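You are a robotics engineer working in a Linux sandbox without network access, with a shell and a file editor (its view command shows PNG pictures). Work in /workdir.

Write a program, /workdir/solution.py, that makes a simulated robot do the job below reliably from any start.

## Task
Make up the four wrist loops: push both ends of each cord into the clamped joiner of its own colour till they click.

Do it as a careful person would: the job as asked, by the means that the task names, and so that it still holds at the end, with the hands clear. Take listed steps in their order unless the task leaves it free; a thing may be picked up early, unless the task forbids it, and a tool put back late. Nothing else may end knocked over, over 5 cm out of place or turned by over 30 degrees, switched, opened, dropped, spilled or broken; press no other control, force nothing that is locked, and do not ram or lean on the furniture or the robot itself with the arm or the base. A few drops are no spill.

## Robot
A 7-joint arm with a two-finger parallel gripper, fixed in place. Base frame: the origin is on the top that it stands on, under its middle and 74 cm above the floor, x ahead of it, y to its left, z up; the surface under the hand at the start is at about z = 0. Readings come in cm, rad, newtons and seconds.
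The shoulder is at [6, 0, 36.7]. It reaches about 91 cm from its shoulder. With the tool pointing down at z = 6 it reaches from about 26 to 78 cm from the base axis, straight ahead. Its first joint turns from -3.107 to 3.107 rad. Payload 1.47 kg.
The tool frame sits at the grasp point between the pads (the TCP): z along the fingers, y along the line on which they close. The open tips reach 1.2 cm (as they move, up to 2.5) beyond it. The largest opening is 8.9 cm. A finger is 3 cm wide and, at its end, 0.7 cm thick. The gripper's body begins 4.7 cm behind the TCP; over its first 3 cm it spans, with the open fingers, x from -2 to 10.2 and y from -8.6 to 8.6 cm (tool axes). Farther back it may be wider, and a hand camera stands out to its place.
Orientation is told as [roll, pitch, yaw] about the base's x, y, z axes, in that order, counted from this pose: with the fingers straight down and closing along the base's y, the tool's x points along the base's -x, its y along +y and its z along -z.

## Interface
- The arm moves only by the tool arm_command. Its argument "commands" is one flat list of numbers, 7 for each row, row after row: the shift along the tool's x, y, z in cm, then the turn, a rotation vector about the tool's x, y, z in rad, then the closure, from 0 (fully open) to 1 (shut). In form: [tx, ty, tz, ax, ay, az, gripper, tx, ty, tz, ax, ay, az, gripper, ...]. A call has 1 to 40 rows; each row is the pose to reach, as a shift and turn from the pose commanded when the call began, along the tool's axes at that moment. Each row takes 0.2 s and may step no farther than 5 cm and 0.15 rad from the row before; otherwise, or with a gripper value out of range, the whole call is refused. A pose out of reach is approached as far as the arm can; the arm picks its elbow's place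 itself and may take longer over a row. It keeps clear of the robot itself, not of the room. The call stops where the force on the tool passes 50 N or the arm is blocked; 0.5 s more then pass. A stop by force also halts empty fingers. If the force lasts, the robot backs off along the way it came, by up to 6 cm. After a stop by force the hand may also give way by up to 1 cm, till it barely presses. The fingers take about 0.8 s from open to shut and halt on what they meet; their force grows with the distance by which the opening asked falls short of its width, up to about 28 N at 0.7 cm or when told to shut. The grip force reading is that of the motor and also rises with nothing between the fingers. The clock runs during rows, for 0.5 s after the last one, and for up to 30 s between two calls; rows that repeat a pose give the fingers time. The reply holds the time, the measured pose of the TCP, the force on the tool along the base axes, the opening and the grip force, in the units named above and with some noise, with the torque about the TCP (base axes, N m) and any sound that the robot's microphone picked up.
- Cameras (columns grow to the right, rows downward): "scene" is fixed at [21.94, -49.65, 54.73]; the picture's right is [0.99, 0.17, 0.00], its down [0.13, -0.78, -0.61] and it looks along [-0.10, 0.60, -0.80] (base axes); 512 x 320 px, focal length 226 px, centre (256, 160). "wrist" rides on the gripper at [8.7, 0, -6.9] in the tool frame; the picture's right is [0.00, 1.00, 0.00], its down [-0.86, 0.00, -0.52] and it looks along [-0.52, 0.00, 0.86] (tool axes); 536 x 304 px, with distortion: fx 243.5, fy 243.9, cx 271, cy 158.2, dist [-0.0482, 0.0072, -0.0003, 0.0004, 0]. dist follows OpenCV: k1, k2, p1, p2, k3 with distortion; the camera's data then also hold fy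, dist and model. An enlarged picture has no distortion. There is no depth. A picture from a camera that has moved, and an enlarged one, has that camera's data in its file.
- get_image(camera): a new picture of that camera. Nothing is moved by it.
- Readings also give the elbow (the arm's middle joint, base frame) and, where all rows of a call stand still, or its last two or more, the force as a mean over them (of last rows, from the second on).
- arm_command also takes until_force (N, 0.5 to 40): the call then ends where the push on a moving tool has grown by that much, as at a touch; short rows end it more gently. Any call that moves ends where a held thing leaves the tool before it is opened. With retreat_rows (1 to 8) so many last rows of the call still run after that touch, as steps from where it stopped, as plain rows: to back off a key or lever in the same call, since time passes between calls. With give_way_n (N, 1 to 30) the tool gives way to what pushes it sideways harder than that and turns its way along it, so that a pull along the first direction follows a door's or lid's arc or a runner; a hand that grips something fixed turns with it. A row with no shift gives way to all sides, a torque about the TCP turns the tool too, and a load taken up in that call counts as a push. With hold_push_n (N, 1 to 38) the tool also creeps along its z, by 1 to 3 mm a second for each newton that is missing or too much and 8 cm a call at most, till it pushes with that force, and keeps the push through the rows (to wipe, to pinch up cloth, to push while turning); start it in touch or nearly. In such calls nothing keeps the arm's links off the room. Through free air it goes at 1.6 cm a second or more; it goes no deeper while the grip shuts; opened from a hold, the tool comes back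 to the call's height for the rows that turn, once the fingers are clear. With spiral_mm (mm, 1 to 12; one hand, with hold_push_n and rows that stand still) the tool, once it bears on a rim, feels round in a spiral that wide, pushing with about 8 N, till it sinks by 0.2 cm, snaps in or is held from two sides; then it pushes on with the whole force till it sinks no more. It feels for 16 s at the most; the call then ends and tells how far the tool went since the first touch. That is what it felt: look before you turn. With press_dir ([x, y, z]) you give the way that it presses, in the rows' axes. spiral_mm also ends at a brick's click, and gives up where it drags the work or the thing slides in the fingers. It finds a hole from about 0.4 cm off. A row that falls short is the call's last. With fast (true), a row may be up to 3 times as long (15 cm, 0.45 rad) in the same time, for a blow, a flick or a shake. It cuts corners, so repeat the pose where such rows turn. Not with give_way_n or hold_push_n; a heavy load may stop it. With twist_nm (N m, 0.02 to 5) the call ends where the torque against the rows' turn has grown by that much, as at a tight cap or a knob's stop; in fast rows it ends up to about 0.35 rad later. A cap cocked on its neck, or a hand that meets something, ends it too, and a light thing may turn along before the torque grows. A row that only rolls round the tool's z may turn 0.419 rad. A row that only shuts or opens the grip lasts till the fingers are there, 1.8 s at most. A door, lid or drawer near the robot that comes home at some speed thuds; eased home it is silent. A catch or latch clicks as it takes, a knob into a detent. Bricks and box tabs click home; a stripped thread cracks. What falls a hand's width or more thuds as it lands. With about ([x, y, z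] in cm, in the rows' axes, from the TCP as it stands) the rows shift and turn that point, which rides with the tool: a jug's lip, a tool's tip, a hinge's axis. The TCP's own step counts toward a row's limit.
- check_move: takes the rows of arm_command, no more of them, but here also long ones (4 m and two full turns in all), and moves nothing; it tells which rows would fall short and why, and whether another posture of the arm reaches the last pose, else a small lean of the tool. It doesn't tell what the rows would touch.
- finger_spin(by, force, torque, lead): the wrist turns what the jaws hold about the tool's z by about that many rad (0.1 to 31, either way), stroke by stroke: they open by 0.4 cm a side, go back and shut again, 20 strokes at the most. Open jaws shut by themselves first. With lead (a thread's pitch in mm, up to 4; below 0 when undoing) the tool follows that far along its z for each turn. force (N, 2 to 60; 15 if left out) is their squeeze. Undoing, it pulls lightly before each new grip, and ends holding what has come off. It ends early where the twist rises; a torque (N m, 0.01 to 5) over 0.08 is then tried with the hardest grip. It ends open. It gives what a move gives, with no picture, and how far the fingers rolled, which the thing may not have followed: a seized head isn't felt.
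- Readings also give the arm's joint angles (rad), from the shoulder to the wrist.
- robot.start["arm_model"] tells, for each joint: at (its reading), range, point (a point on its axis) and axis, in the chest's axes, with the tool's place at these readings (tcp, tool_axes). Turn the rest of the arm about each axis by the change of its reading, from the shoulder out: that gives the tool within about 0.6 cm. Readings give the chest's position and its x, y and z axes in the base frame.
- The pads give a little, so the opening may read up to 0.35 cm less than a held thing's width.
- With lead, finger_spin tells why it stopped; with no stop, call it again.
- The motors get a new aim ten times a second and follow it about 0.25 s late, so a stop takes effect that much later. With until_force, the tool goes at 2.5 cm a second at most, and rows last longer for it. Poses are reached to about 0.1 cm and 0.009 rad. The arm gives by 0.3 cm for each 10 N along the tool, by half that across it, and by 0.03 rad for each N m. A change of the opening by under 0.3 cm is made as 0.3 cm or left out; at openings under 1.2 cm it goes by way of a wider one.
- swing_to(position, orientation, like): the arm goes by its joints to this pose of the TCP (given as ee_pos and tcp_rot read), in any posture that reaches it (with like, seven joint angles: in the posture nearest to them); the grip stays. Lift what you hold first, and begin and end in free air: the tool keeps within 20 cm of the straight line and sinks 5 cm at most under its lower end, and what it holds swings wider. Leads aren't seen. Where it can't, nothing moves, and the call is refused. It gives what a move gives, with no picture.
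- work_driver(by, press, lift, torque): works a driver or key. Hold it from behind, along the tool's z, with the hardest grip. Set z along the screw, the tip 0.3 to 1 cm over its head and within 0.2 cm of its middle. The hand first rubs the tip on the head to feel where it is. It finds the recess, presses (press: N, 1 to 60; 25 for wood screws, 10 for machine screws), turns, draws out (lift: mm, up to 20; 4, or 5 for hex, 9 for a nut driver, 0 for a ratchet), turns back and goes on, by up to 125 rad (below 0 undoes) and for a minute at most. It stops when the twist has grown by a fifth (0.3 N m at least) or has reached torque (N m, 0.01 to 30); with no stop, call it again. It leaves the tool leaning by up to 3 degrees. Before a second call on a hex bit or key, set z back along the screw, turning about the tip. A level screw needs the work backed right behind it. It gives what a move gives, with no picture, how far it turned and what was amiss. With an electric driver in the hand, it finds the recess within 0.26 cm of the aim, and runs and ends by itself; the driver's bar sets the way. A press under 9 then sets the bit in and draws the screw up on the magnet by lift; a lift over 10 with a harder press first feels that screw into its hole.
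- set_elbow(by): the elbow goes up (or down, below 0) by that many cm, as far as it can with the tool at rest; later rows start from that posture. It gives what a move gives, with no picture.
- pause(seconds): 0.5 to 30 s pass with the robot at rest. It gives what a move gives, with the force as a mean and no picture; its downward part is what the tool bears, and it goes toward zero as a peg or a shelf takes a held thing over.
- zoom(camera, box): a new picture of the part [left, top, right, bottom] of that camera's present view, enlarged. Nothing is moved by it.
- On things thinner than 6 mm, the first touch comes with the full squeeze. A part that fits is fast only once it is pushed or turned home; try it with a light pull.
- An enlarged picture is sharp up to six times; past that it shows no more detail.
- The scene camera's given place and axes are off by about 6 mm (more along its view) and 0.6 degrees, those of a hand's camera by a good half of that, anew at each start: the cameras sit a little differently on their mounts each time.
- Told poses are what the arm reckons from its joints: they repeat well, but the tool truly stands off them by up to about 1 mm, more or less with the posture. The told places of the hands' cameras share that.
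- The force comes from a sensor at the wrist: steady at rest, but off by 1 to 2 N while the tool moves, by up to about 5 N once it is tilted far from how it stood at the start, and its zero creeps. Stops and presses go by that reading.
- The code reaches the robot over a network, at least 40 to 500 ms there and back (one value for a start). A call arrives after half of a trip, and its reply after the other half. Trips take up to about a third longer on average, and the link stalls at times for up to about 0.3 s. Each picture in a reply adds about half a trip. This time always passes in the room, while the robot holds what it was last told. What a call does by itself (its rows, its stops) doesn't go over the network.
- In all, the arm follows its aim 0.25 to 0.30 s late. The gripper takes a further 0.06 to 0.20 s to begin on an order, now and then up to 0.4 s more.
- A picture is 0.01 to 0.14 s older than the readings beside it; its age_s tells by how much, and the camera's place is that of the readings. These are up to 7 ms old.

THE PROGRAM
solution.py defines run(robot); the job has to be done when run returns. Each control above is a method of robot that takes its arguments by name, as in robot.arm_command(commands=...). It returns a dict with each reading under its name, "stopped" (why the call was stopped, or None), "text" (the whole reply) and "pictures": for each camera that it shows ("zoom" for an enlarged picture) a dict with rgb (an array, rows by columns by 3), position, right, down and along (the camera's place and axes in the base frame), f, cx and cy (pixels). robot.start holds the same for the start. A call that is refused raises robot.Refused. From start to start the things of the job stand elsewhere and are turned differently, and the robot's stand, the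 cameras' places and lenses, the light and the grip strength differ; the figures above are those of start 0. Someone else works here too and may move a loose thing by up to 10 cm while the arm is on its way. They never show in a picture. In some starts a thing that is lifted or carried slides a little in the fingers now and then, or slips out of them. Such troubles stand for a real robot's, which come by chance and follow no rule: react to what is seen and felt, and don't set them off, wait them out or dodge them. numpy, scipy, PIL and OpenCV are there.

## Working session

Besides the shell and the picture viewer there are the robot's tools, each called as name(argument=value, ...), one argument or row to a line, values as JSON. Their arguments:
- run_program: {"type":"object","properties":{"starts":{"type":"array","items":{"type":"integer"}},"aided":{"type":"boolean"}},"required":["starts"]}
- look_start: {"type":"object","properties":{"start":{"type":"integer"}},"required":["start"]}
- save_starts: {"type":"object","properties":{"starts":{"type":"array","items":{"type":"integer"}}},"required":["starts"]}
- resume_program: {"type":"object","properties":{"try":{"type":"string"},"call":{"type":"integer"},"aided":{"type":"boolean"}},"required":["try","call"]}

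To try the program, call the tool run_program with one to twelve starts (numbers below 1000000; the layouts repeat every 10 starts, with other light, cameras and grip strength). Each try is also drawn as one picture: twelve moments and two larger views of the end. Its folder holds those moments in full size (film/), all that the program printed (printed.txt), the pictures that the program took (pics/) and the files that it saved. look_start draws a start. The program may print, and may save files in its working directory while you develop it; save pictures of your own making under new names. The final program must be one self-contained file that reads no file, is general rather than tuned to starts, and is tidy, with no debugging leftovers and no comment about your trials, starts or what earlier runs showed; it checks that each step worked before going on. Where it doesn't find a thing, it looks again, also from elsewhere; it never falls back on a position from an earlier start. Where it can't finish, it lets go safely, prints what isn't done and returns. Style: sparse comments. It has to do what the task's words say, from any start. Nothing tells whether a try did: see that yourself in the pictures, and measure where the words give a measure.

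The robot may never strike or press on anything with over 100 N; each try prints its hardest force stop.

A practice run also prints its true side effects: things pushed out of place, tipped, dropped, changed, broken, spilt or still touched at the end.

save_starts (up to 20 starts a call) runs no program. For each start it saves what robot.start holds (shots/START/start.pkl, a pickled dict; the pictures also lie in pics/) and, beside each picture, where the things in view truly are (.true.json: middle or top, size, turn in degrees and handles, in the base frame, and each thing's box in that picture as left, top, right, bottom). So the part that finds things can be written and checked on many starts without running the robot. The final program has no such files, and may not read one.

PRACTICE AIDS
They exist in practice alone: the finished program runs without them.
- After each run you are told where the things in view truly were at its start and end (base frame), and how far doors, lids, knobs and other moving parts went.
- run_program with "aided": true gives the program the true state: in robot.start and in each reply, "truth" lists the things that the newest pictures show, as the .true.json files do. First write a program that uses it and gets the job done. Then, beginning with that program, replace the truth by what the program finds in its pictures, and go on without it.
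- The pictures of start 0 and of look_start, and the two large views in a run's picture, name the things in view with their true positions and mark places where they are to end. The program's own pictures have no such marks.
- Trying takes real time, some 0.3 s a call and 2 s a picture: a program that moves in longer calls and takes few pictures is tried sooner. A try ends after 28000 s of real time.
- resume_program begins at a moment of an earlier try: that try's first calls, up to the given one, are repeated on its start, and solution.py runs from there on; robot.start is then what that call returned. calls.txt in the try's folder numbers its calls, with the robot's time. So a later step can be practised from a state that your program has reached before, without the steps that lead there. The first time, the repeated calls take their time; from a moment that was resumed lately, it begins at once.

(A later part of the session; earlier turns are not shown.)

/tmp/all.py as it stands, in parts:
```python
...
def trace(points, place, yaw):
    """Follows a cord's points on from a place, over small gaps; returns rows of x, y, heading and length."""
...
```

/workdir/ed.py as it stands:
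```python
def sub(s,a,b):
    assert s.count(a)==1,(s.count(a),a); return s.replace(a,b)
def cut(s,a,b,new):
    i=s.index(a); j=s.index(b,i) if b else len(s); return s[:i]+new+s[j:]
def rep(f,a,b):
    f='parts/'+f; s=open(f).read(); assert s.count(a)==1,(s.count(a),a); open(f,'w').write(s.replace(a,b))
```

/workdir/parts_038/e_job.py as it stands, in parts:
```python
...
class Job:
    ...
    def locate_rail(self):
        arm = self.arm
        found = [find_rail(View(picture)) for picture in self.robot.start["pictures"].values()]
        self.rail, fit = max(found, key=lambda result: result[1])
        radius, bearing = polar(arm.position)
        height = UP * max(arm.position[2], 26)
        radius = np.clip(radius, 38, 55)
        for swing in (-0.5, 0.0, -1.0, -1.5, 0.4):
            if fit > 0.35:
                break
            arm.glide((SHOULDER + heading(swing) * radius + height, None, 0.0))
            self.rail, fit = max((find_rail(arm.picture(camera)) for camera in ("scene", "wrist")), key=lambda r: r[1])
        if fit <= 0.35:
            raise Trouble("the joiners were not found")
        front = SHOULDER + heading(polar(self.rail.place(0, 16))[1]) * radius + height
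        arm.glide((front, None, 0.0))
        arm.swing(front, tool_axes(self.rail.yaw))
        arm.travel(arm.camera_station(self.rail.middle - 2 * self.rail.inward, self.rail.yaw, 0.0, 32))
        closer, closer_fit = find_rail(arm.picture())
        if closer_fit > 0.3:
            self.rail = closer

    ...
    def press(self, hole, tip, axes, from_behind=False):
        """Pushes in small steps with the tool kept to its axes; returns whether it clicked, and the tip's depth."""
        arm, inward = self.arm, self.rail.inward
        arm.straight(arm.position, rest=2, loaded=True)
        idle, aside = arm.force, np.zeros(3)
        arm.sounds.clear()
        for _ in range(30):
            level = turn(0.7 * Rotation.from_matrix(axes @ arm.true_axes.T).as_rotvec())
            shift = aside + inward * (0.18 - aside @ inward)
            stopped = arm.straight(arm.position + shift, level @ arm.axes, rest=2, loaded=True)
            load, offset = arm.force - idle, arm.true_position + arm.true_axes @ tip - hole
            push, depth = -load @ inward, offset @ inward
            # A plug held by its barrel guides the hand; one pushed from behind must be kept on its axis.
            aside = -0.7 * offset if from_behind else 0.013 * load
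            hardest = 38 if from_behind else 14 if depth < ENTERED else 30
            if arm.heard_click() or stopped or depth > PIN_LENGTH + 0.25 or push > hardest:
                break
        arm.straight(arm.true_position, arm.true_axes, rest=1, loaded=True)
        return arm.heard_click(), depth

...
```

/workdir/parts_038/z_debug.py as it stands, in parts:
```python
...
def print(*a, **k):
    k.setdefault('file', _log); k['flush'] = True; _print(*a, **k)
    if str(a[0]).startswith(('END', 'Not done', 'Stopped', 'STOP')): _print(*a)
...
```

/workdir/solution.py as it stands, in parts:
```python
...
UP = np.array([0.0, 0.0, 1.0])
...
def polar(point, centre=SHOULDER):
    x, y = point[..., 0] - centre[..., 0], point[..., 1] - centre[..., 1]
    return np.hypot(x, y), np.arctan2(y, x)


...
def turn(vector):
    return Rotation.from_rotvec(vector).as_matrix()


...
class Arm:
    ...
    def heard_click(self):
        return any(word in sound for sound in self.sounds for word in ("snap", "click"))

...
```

View /workdir/runs/039_start206/film.png

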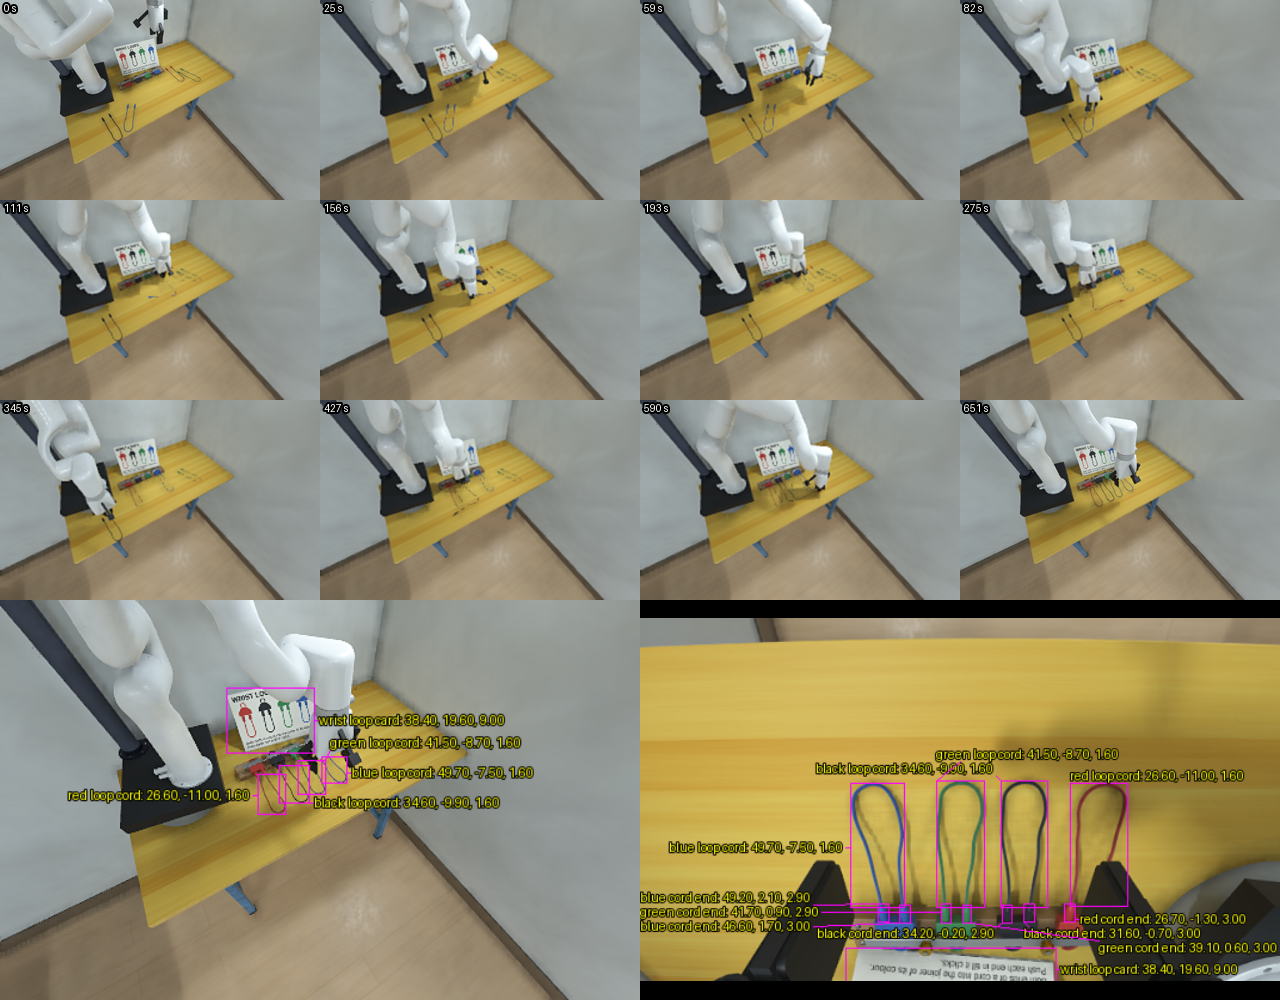

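```bash
cd /workdir && cat > endpics.py <<'E'
import sys,glob,cv2,numpy as np
rows=[]
for d in sorted(glob.glob(f'runs/{sys.argv[1]}_*')):
    f=sorted(glob.glob(d+'/pics/*zoom.png'),key=lambda p:int(p.split('/')[-1].split('_')[0]))[-2:]
    im=np.hstack([cv2.resize(cv2.imread(p),(360,204),interpolation=cv2.INTER_AREA) for p in f])
    cv2.putText(im,d.split('start')[-1],(4,18),0,0.6,(255,255,255),2); rows.append(im)
if len(rows)%2: rows.append(rows[0]*0)
cv2.imwrite('pics/m.png',np.vstack([np.hstack(rows[i:i+2]) for i in range(0,len(rows),2)]))
E
python endpics.py 039
```

```text
(no output)
```

View /workdir/pics/m.png

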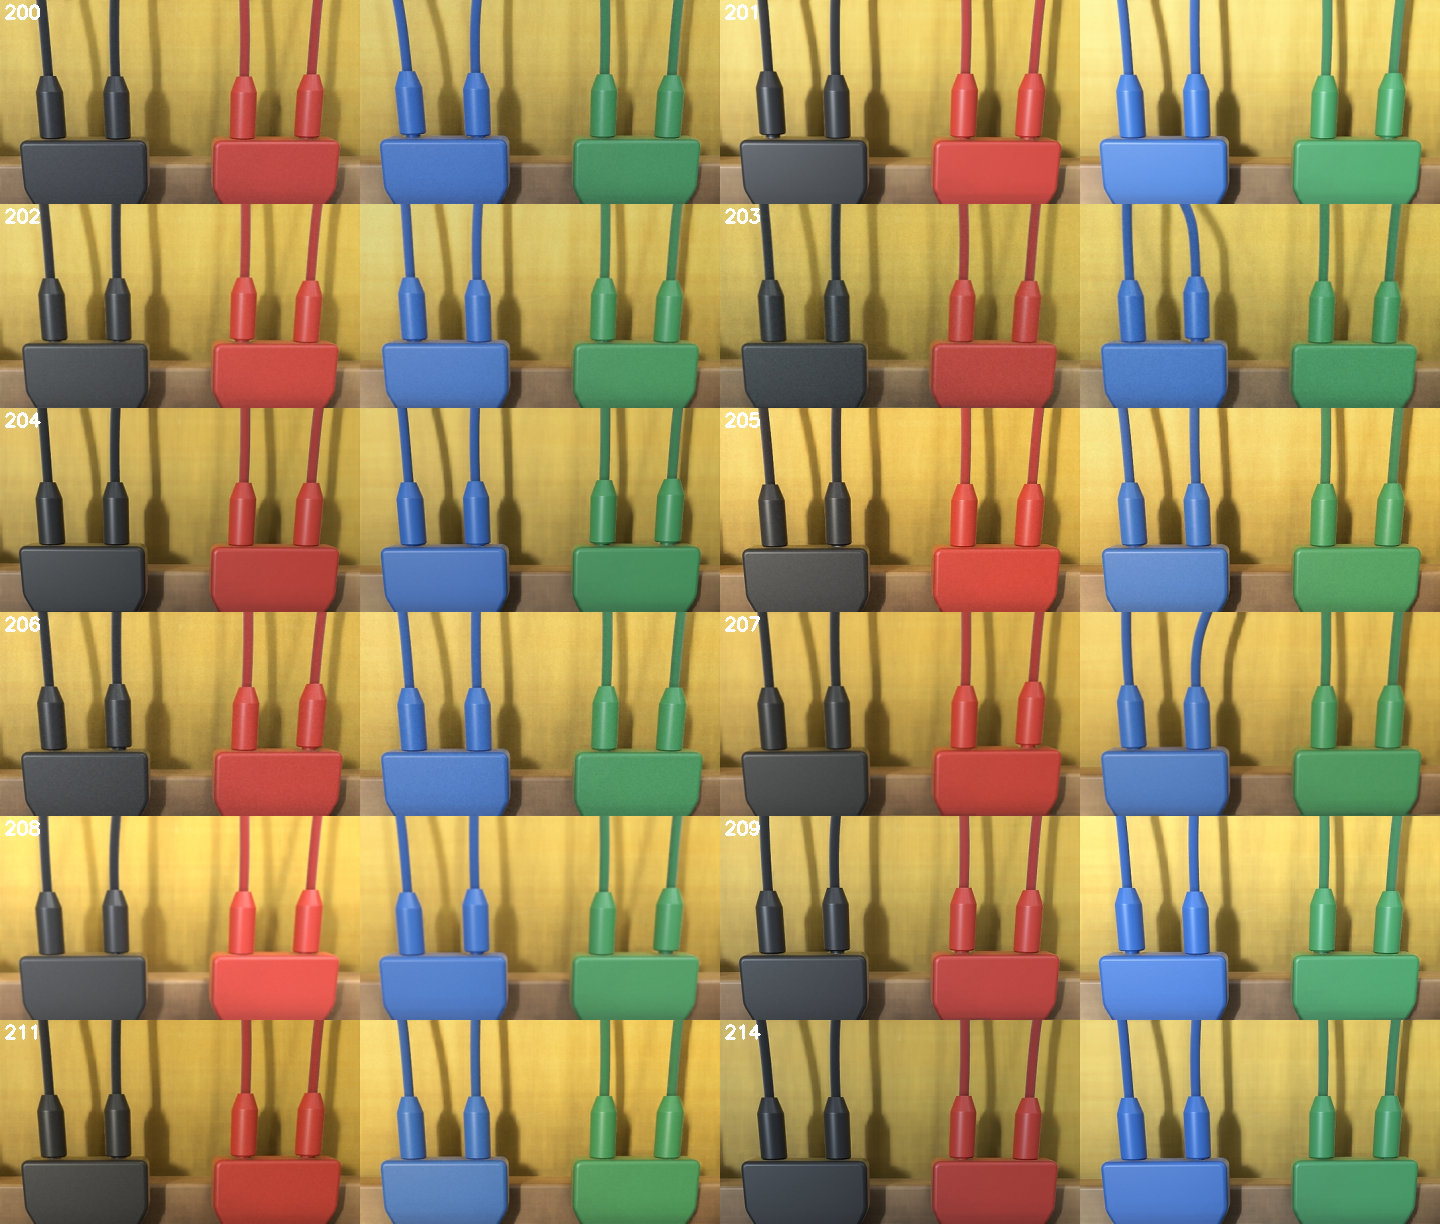

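```bash
cd /workdir && cat parts/z_debug.py | head -70; grep -h -i -E "press|rear" runs/038_start118/printed.txt | cut -c1-200 | head -30; for r in 034 035 038; do for d in runs/${r}_*; do echo -n "$(grep -c -i -E 'snap|click' $d/printed.txt) "; done; echo; done; python endpics.py 038
```

```text
import pickle as _pk, time as _tm, sys as _sys
_run = run
_log = open('log.txt', 'w'); _print = print
def print(*a, **k):
    k.setdefault('file', _log); k['flush'] = True; _print(*a, **k)
    if str(a[0]).startswith(('END', 'Not done', 'Stopped', 'STOP')): _print(*a)
DBG = []
class _Proxy:
    def __init__(s, r):
        s._r = r; s.start = r.start; s.Refused = r.Refused; s.f = open('trace.txt', 'w'); s.n = 0
    def __getattr__(s, name):
        def call(**kw):
            who = []
            fr = _sys._getframe(1)
            while fr and len(who) < 6:
                if fr.f_code.co_name not in ('send', 'note', '<genexpr>'): who.append(fr.f_code.co_name)
                fr = fr.f_back
            try:
                o = getattr(s._r, name)(**kw)
            except s._r.Refused as e:
                print('REFUSED', name, who[:3], e, file=s.f, flush=True); raise
            s.n += 1
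            w = '<'.join(who[:3])
            if 'ee_pos' in o:
                s.t = o['t']
                print(s.n, o['t'], w, o['ee_pos'], o['tcp_rot'], 'F', o.get('mean force', o['contact_force']), 'w', o['gripper_width'], o['grasp_force'], 'q', np.round(o['joint angles'], 2).tolist(), 'e', np.round(o['elbow']).tolist(), o.get('heard', ''), (o['stopped'] or '')[:90], file=s.f, flush=True)
                if o['stopped'] and 'as was asked' not in o['stopped']: print('STOP', s.n, w, o['stopped'][:90])
            else:
                print(s.n, name, w, o['text'][:200].replace('\n', ' '), o.get('heard', ''), file=s.f, flush=True)
            if o.get('pictures'):
                DBG.append((s.n, who[:3], dict(list(o['pictures'].values())[0]), o.get('truth')))
            return o
        return call
_P = [None]; MAXFAIL = 40; STEPS = dict.fromkeys(COLOURS, 0)
def _fmt(x):
    if isinstance(x, Plug): return 'Plug(%.2f %.2f %.0f)' % (*x.middle[:2], np.degrees(x.yaw) % 360)
    if isinstance(x, (list, tuple)): return '(' + ' '.join(_fmt(y) for y in x) + ')'
    if isinstance(x, float): return '%.3f' % x
    return str(x)
def _spy(cls, name):
    f = getattr(cls, name)
    def g(self, *a, **k):
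        self.info = ''; n = _P[0].n
        r = f(self, *a, **k)
        print(f'[{n}-{_P[0].n}]', name, _fmt(a), '->', _fmt(r), _fmt(self.info), flush=True); self.info = ''
        return r
    setattr(cls, name, g)
for _n in 'grip_plug carry check_grip line_up press pinch shift_cord find_again follow survey rear_push empty_holes'.split():
    if hasattr(Job, _n): _spy(Job, _n)
SIGHTS = []; STATES = []
_moves = Job.moves
def _mv(self, colour):
    r = _moves(self, colour); print('moves', len(r), _fmt(r[:1])); return r
Job.moves = _mv
_sinit = Sight.__init__
def _sight(self, view, rail, *a):
    _sinit(self, view, rail, *a); SIGHTS.append((_P[0].n, a, view.hidden.astype(bool)))
Sight.__init__ = _sight
_jinit = Job.__init__
def _job(self, robot):
    _jinit(self, robot); _P.append(self)
Job.__init__ = _job
_work = Job.work_on
def _work_on(self, colour):
    print('==', colour, 'seated', self.seated[colour], 'plugs', _fmt(self.plugs[colour]), 'pts', len(self.cord(colour)), 't', _P[0].t)
    if sum(STEPS.values()) >= MAXFAIL: raise Trouble('dev limit')
    STEPS[colour] += 1; STATES.append((_P[0].n, colour, self.points.copy(), {c: [(*p.middle[:2], p.yaw) for p in v] for c, v in self.plugs.items()}, copy.deepcopy(self.seated), dict(self.setbacks)))
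    _work(self, colour)
0 0 0 0 0 0 0 0 0 0 0 0 
0 0 0 0 0 0 0 0 0 0 0 0 
0 0 0 0 0 0 0 0 0 0 0 0 
```

View /workdir/pics/m.png

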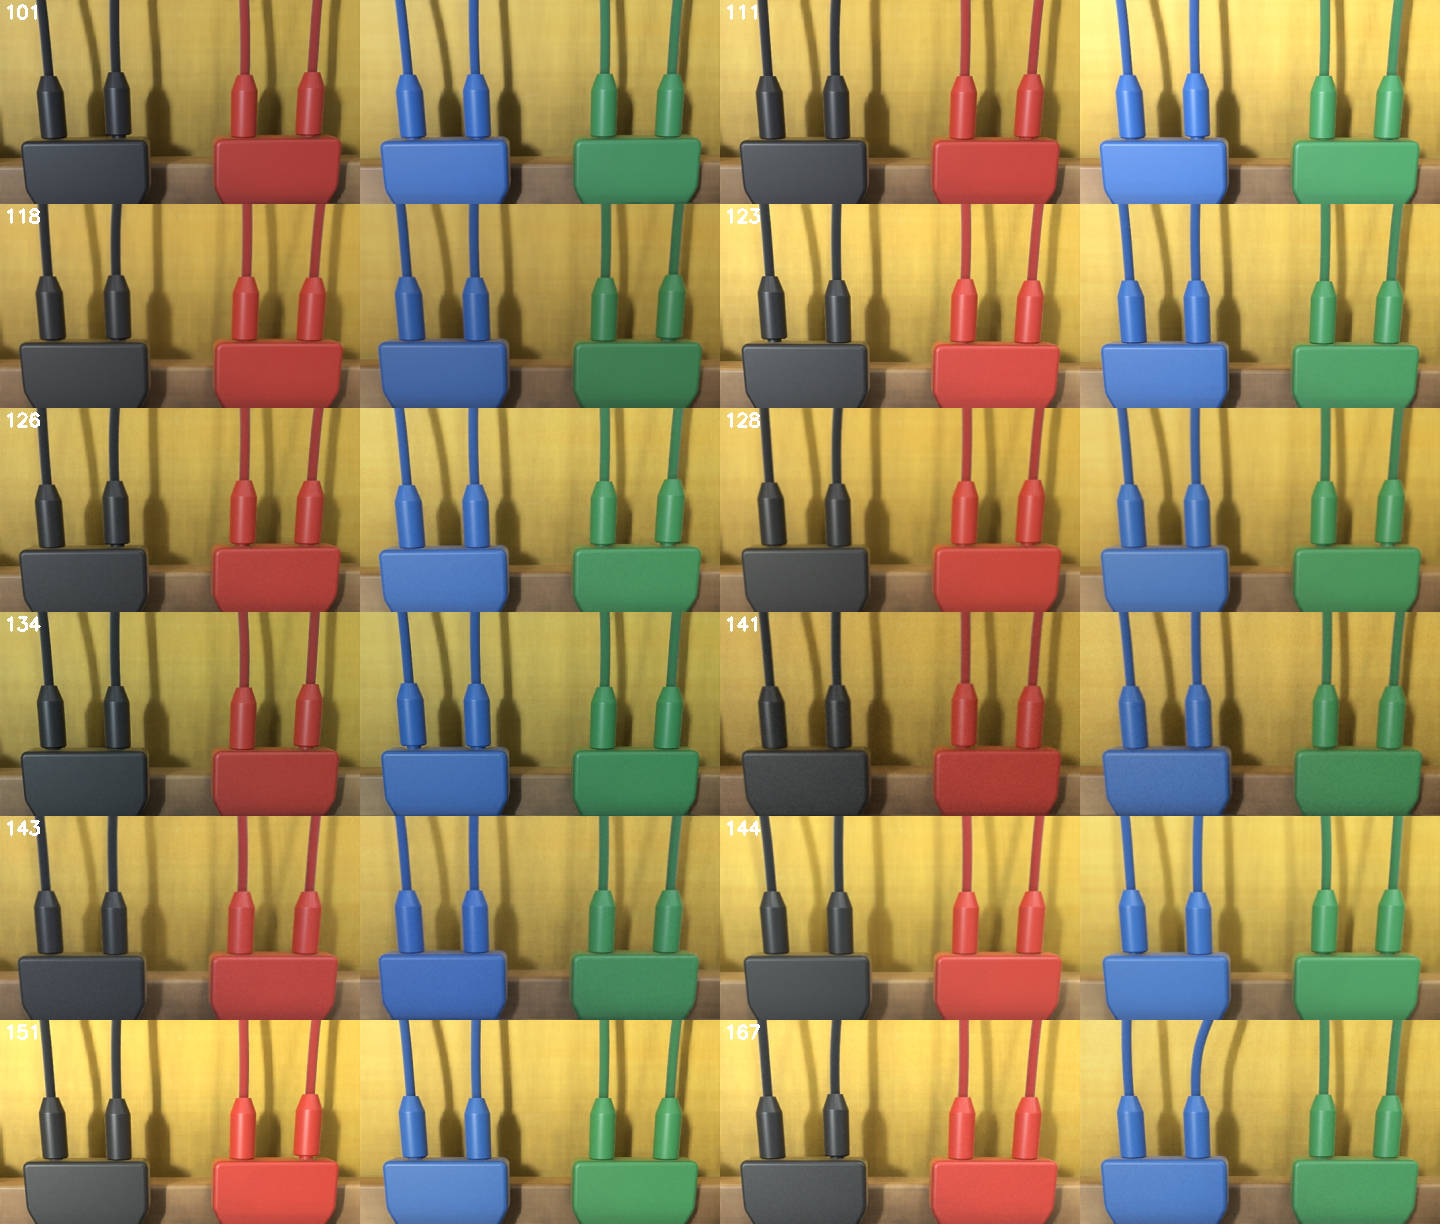

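```bash
cd /workdir && ls runs/038_start118; for r in 034 035 038; do for d in runs/${r}_*; do echo -n "$(grep -c -i -E 'snap|click' $d/trace.txt)/$(grep -c -E ' press .*|^ .*-> \((True|False)' $d/log.txt)/$(grep -c rear_push $d/log.txt) "; done; echo; done; grep -i -E 'snap|click' runs/038_start123/trace.txt | sed -E 's/ q \[.*\] e \[[^]]*\]//' | cut -c1-260; grep -E -o -- '-> \((True|False).*' runs/038_start123/log.txt; cat runs/03[458]_*/trace.txt | grep -o -E "e \[[^]]*\] .+" | sed -E 's/e \[[^]]*\] //' | sed -E 's/[0-9.]+/N/g' | cut -c1-110 | sort | uniq -c | sort -rn | head
```

```text
calls.txt
dbg.pkl
film
film.png
log.txt
pics
printed.txt
solution.py
trace.txt
8/16/0 8/16/0 8/16/0 8/16/0 8/16/0 8/16/0 8/16/0 8/16/0 8/16/0 8/16/0 8/16/0 8/16/0 
8/16/0 8/16/0 8/16/0 8/16/0 8/16/0 8/16/0 8/18/1 8/16/0 8/16/0 8/16/0 8/16/0 8/16/0 
8/16/0 8/16/0 8/18/0 8/16/0 8/16/0 8/16/0 8/16/0 8/16/0 8/16/0 8/16/0 8/16/0 8/16/0 
84 115.6 straight<press<g [30.0, -11.23, 5.13] [0.004, 0.0, 1.373] F [-5.04, -15.33, -0.58] w 0.99 27.1 snap 
126 174.2 straight<press<g [32.53, -11.76, 5.15] [-0.002, 0.0, 1.375] F [-3.31, -10.72, 0.15] w 0.99 28.0 snap 
192 275.9 straight<press<g [54.91, -16.09, 5.17] [0.0, 0.0, 1.375] F [-4.13, -14.53, 0.75] w 0.99 27.4 snap 
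241 344.7 straight<press<g [52.37, -15.68, 5.18] [0.0, 0.0, 1.382] F [-4.23, -15.77, 0.09] w 0.99 27.8 snap 
283 414.1 straight<press<g [39.96, -13.47, 5.17] [0.005, 0.0, 1.375] F [-2.06, -9.37, -0.85] w 0.99 27.5 snap 
325 476.1 straight<press<g [37.45, -12.7, 5.16] [0.004, 0.001, 1.379] F [-2.09, -8.94, -1.42] w 0.99 27.9 snap 
372 558.5 straight<press<g [44.9, -14.16, 5.14] [-0.002, 0.0, 1.377] F [-4.96, -20.48, 0.66] w 0.99 27.6 snap 
419 624.3 straight<press<g [47.46, -14.57, 5.14] [-0.005, -0.004, 1.377] F [-3.24, -14.08, 0.47] w 0.99 27.8 snap 
-> (True 1.089) 
-> (True 1.129) 
-> (True 1.201) 
-> (True 1.148) 
-> (True 0.908) 
-> (True 1.152) 
-> (True 1.175) 
-> (True 1.302) 
  14603  
    377  stopped in row N: the force on the tool changed by as much as was asked; the commanded po
    288 snap 
      4  stopped in row N: the force on the tool changed by as much as was asked; the commanded pos
```

```bash
cd /workdir && cat > clk.py <<'E'
import sys,glob,re,numpy as np
for d in sorted(sum([glob.glob(f'runs/{r}_*') for r in sys.argv[1:]],[])):
    L=[l for l in open(d+'/trace.txt') if 'straight<press' in l]
    depths=[float(x) for x in re.findall(r'-> \(True ([\d.]+)',open(d+'/log.txt').read())]
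    def st(l):
        v=[np.array(eval(x)) for x in re.findall(r'\[[^]]*\]',l)[:3]]
        u=np.array([np.cos(v[1][2]),np.sin(v[1][2]),0]); return v[0],-v[2]@u,u
    out=[]
    for i,l in enumerate(L):
        if 'snap' in l:
            out.append('%.0f,%.0f,%.0f*,%.0f'%tuple(st(L[i+k])[1] for k in (-2,-1,0,1)))
    print(d[-3:],' '.join(f'{o}@{x:.2f}' for o,x in zip(out,depths)))
E
python clk.py 038 035
```

```text
101 10,10,10*,1@1.08 13,17,14*,1@1.09 10,9,9*,1@1.13 11,12,12*,1@1.12 17,20,16*,1@1.14 10,10,11*,1@1.11 10,11,10*,1@1.05 11,12,9*,2@1.24
102 11,10,11*,1@1.13 11,12,9*,3@1.09 18,21,17*,1@1.04 10,10,10*,1@0.97 19,21,18*,1@1.19 13,14,13*,1@1.04 17,19,16*,2@1.16 16,18,15*,1@1.07
111 8,9,10*,1@1.03 14,13,14*,-1@1.03 8,9,8*,2@1.01 16,15,16*,1@1.17 10,11,11*,2@0.99 13,13,12*,2@1.07 14,14,14*,2@1.21 10,10,10*,1@1.12
116 14,15,14*,1@1.05 16,18,16*,1@1.03 14,17,15*,0@0.92 14,19,17*,0@1.02 10,9,9*,1@1.19 13,16,13*,0@1.05 16,18,15*,0@1.08 18,21,17*,1@1.25
118 14,17,15*,1@0.92 15,16,15*,1@1.10 15,15,15*,1@1.10 16,18,14*,1@1.12 16,18,16*,1@1.14 9,11,9*,1@1.08 9,8,8*,-1@1.12 15,17,14*,1@1.15
119 12,11,12*,1@1.17 15,16,16*,1@1.01 18,19,19*,2@1.19 13,15,11*,1@1.24 10,9,9*,1@1.17 8,9,8*,1@1.06 17,17,17*,2@1.15 15,16,13*,1@1.24
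123 15,17,16*,1@0.98 11,13,11*,1@1.05 16,17,15*,1@1.18 17,19,16*,2@1.09 18,21,17*,0@1.16 8,9,9*,3@1.02 19,21,20*,3@1.17 15,16,15*,1@1.14
134 9,9,9*,1@1.18 18,20,19*,1@1.22 12,16,12*,0@1.09 15,17,13*,1@1.08 12,15,12*,1@1.16 20,23,17*,0@1.30 15,15,15*,1@1.21 15,14,14*,1@1.20
141 15,15,14*,1@1.08 11,11,11*,1@1.16 15,16,15*,1@1.13 16,18,16*,1@1.18 9,9,10*,0@1.06 15,18,16*,1@0.98 13,15,12*,1@1.15 7,8,8*,0@0.90
144 14,17,15*,1@1.06 13,12,12*,0@1.11 18,20,19*,1@1.22 17,19,16*,1@1.23 7,8,7*,1@1.05 18,18,16*,0@1.17 11,11,11*,1@1.13 11,11,11*,1@1.08
151 15,19,16*,0@0.97 11,11,11*,1@1.17 8,9,8*,1@1.17 10,12,9*,1@1.11 11,14,10*,1@1.01 13,15,14*,0@0.97 17,19,16*,1@1.19 8,8,8*,1@1.19
167 9,11,10*,2@1.11 17,18,16*,2@1.12 21,23,19*,1@1.24 12,13,12*,1@1.04 12,15,11*,1@0.96 15,18,16*,1@0.91 7,9,8*,1@1.03 9,11,10*,1@1.00
101 10,10,10*,0@1.05 15,14,14*,1@1.10 11,12,12*,2@1.08 9,11,9*,1@1.04 16,19,15*,1@1.06 9,11,10*,-1@0.97 11,10,10*,2@1.12 10,11,8*,1@1.11
111 8,9,8*,1@1.27 15,13,14*,1@1.18 9,9,8*,1@1.12 14,16,15*,1@1.11 10,11,11*,2@1.17 14,12,12*,1@1.18 13,14,14*,1@1.17 11,11,11*,1@1.20
118 16,16,16*,0@1.12 17,16,15*,0@1.01 15,15,15*,1@1.10 17,19,16*,1@1.10 16,18,16*,1@1.01 10,12,9*,1@1.03 8,10,8*,1@1.03 17,19,15*,1@1.24
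123 16,16,16*,1@1.09 11,13,11*,0@1.13 14,16,15*,1@1.20 17,19,16*,1@1.15 8,11,10*,1@0.91 9,9,9*,1@1.15 20,21,21*,1@1.18 16,18,14*,1@1.30
126 20,21,18*,0@1.21 17,19,15*,1@1.18 13,17,13*,0@1.05 12,16,11*,0@1.17 10,9,10*,0@1.13 11,11,12*,-0@1.05 7,9,8*,0@0.99 15,18,15*,0@1.09
128 13,13,13*,1@1.04 9,13,10*,1@1.08 11,13,10*,1@1.02 21,22,19*,1@1.20 17,20,15*,1@1.14 17,17,16*,1@1.11 11,12,11*,1@1.01 8,8,8*,1@1.09
134 10,11,10*,1@1.10 17,19,18*,1@1.18 12,14,12*,0@1.03 14,17,14*,1@1.00 14,12,13*,1@1.15 18,21,18*,0@1.18 15,17,15*,1@1.05 15,15,14*,1@1.05
141 15,18,13*,0@1.09 9,11,11*,0@0.96 18,21,17*,2@1.19 15,17,15*,1@0.91 10,9,10*,0@1.06 15,16,16*,-0@1.14 13,15,12*,0@1.11 8,8,8*,2@1.04
143 19,20,18*,0@1.04 8,9,9*,1@1.02 16,17,14*,1@1.00 12,12,12*,0@1.12 16,15,15*,0@0.93 17,20,15*,0@1.10 20,22,18*,0@1.13 19,21,19*,1@1.13
144 15,14,15*,1@1.01 13,12,13*,1@1.12 20,22,19*,1@1.19 17,19,16*,1@1.25 7,8,8*,1@1.01 16,19,17*,0@1.13 13,13,14*,1@1.17 11,11,12*,1@1.17
151 27,24,23*,1@1.24 11,11,10*,0@1.14 9,9,9*,1@1.08 10,12,11*,1@1.06 11,13,10*,-0@1.06 15,18,13*,1@1.01 19,21,17*,1@1.15 8,8,8*,1@1.16
167 10,12,10*,2@1.09 17,19,16*,2@1.16 21,22,16*,1@1.24 12,14,12*,1@1.02 12,12,11*,1@1.18 17,16,16*,1@1.12 9,8,8*,1@1.14 11,13,10*,1@1.11
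```

```bash
cd /workdir && python - <<'E'
from ed import rep
f='parts/e_job.py'
rep(f,'''        for _ in range(30):
            level = turn(0.7 * Rotation.from_matrix(axes @ arm.true_axes.T).as_rotvec())
            shift = aside + inward * (0.18 - aside @ inward)
''','''        for _ in range(30):
            # The click comes just short of flush, so one short step follows it.
            clicked = arm.heard_click()
            level = turn(0.7 * Rotation.from_matrix(axes @ arm.true_axes.T).as_rotvec())
            shift = aside + inward * ((0.12 if clicked else 0.18) - aside @ inward)
''')
rep(f,"if arm.heard_click() or stopped or depth","if clicked or stopped or depth")
rep(f,'''        radius, bearing = polar(arm.position)
        height = UP * max(arm.position[2], 26)
        radius = np.clip(radius, 38, 55)
''','''        radius = np.clip(polar(arm.position)[0], 38, 55)
        height = UP * max(arm.position[2], 26)
''')
E
diff parts/e_job.py parts_038/e_job.py; sh build.sh; wc -l solution.py
```

```text
1531 solution.pyTraceback (most recent call last):
  File "<stdin>", line 3, in <module>
  File "/workdir/ed.py", line 6, in rep
    f='parts/'+f; s=open(f).read(); assert s.count(a)==1,(s.count(a),a); open(f,'w').write(s.replace(a,b))
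                    ~~~~^^^
FileNotFoundError: [Errno 2] No such file or directory: 'parts/parts/e_job.py'
```

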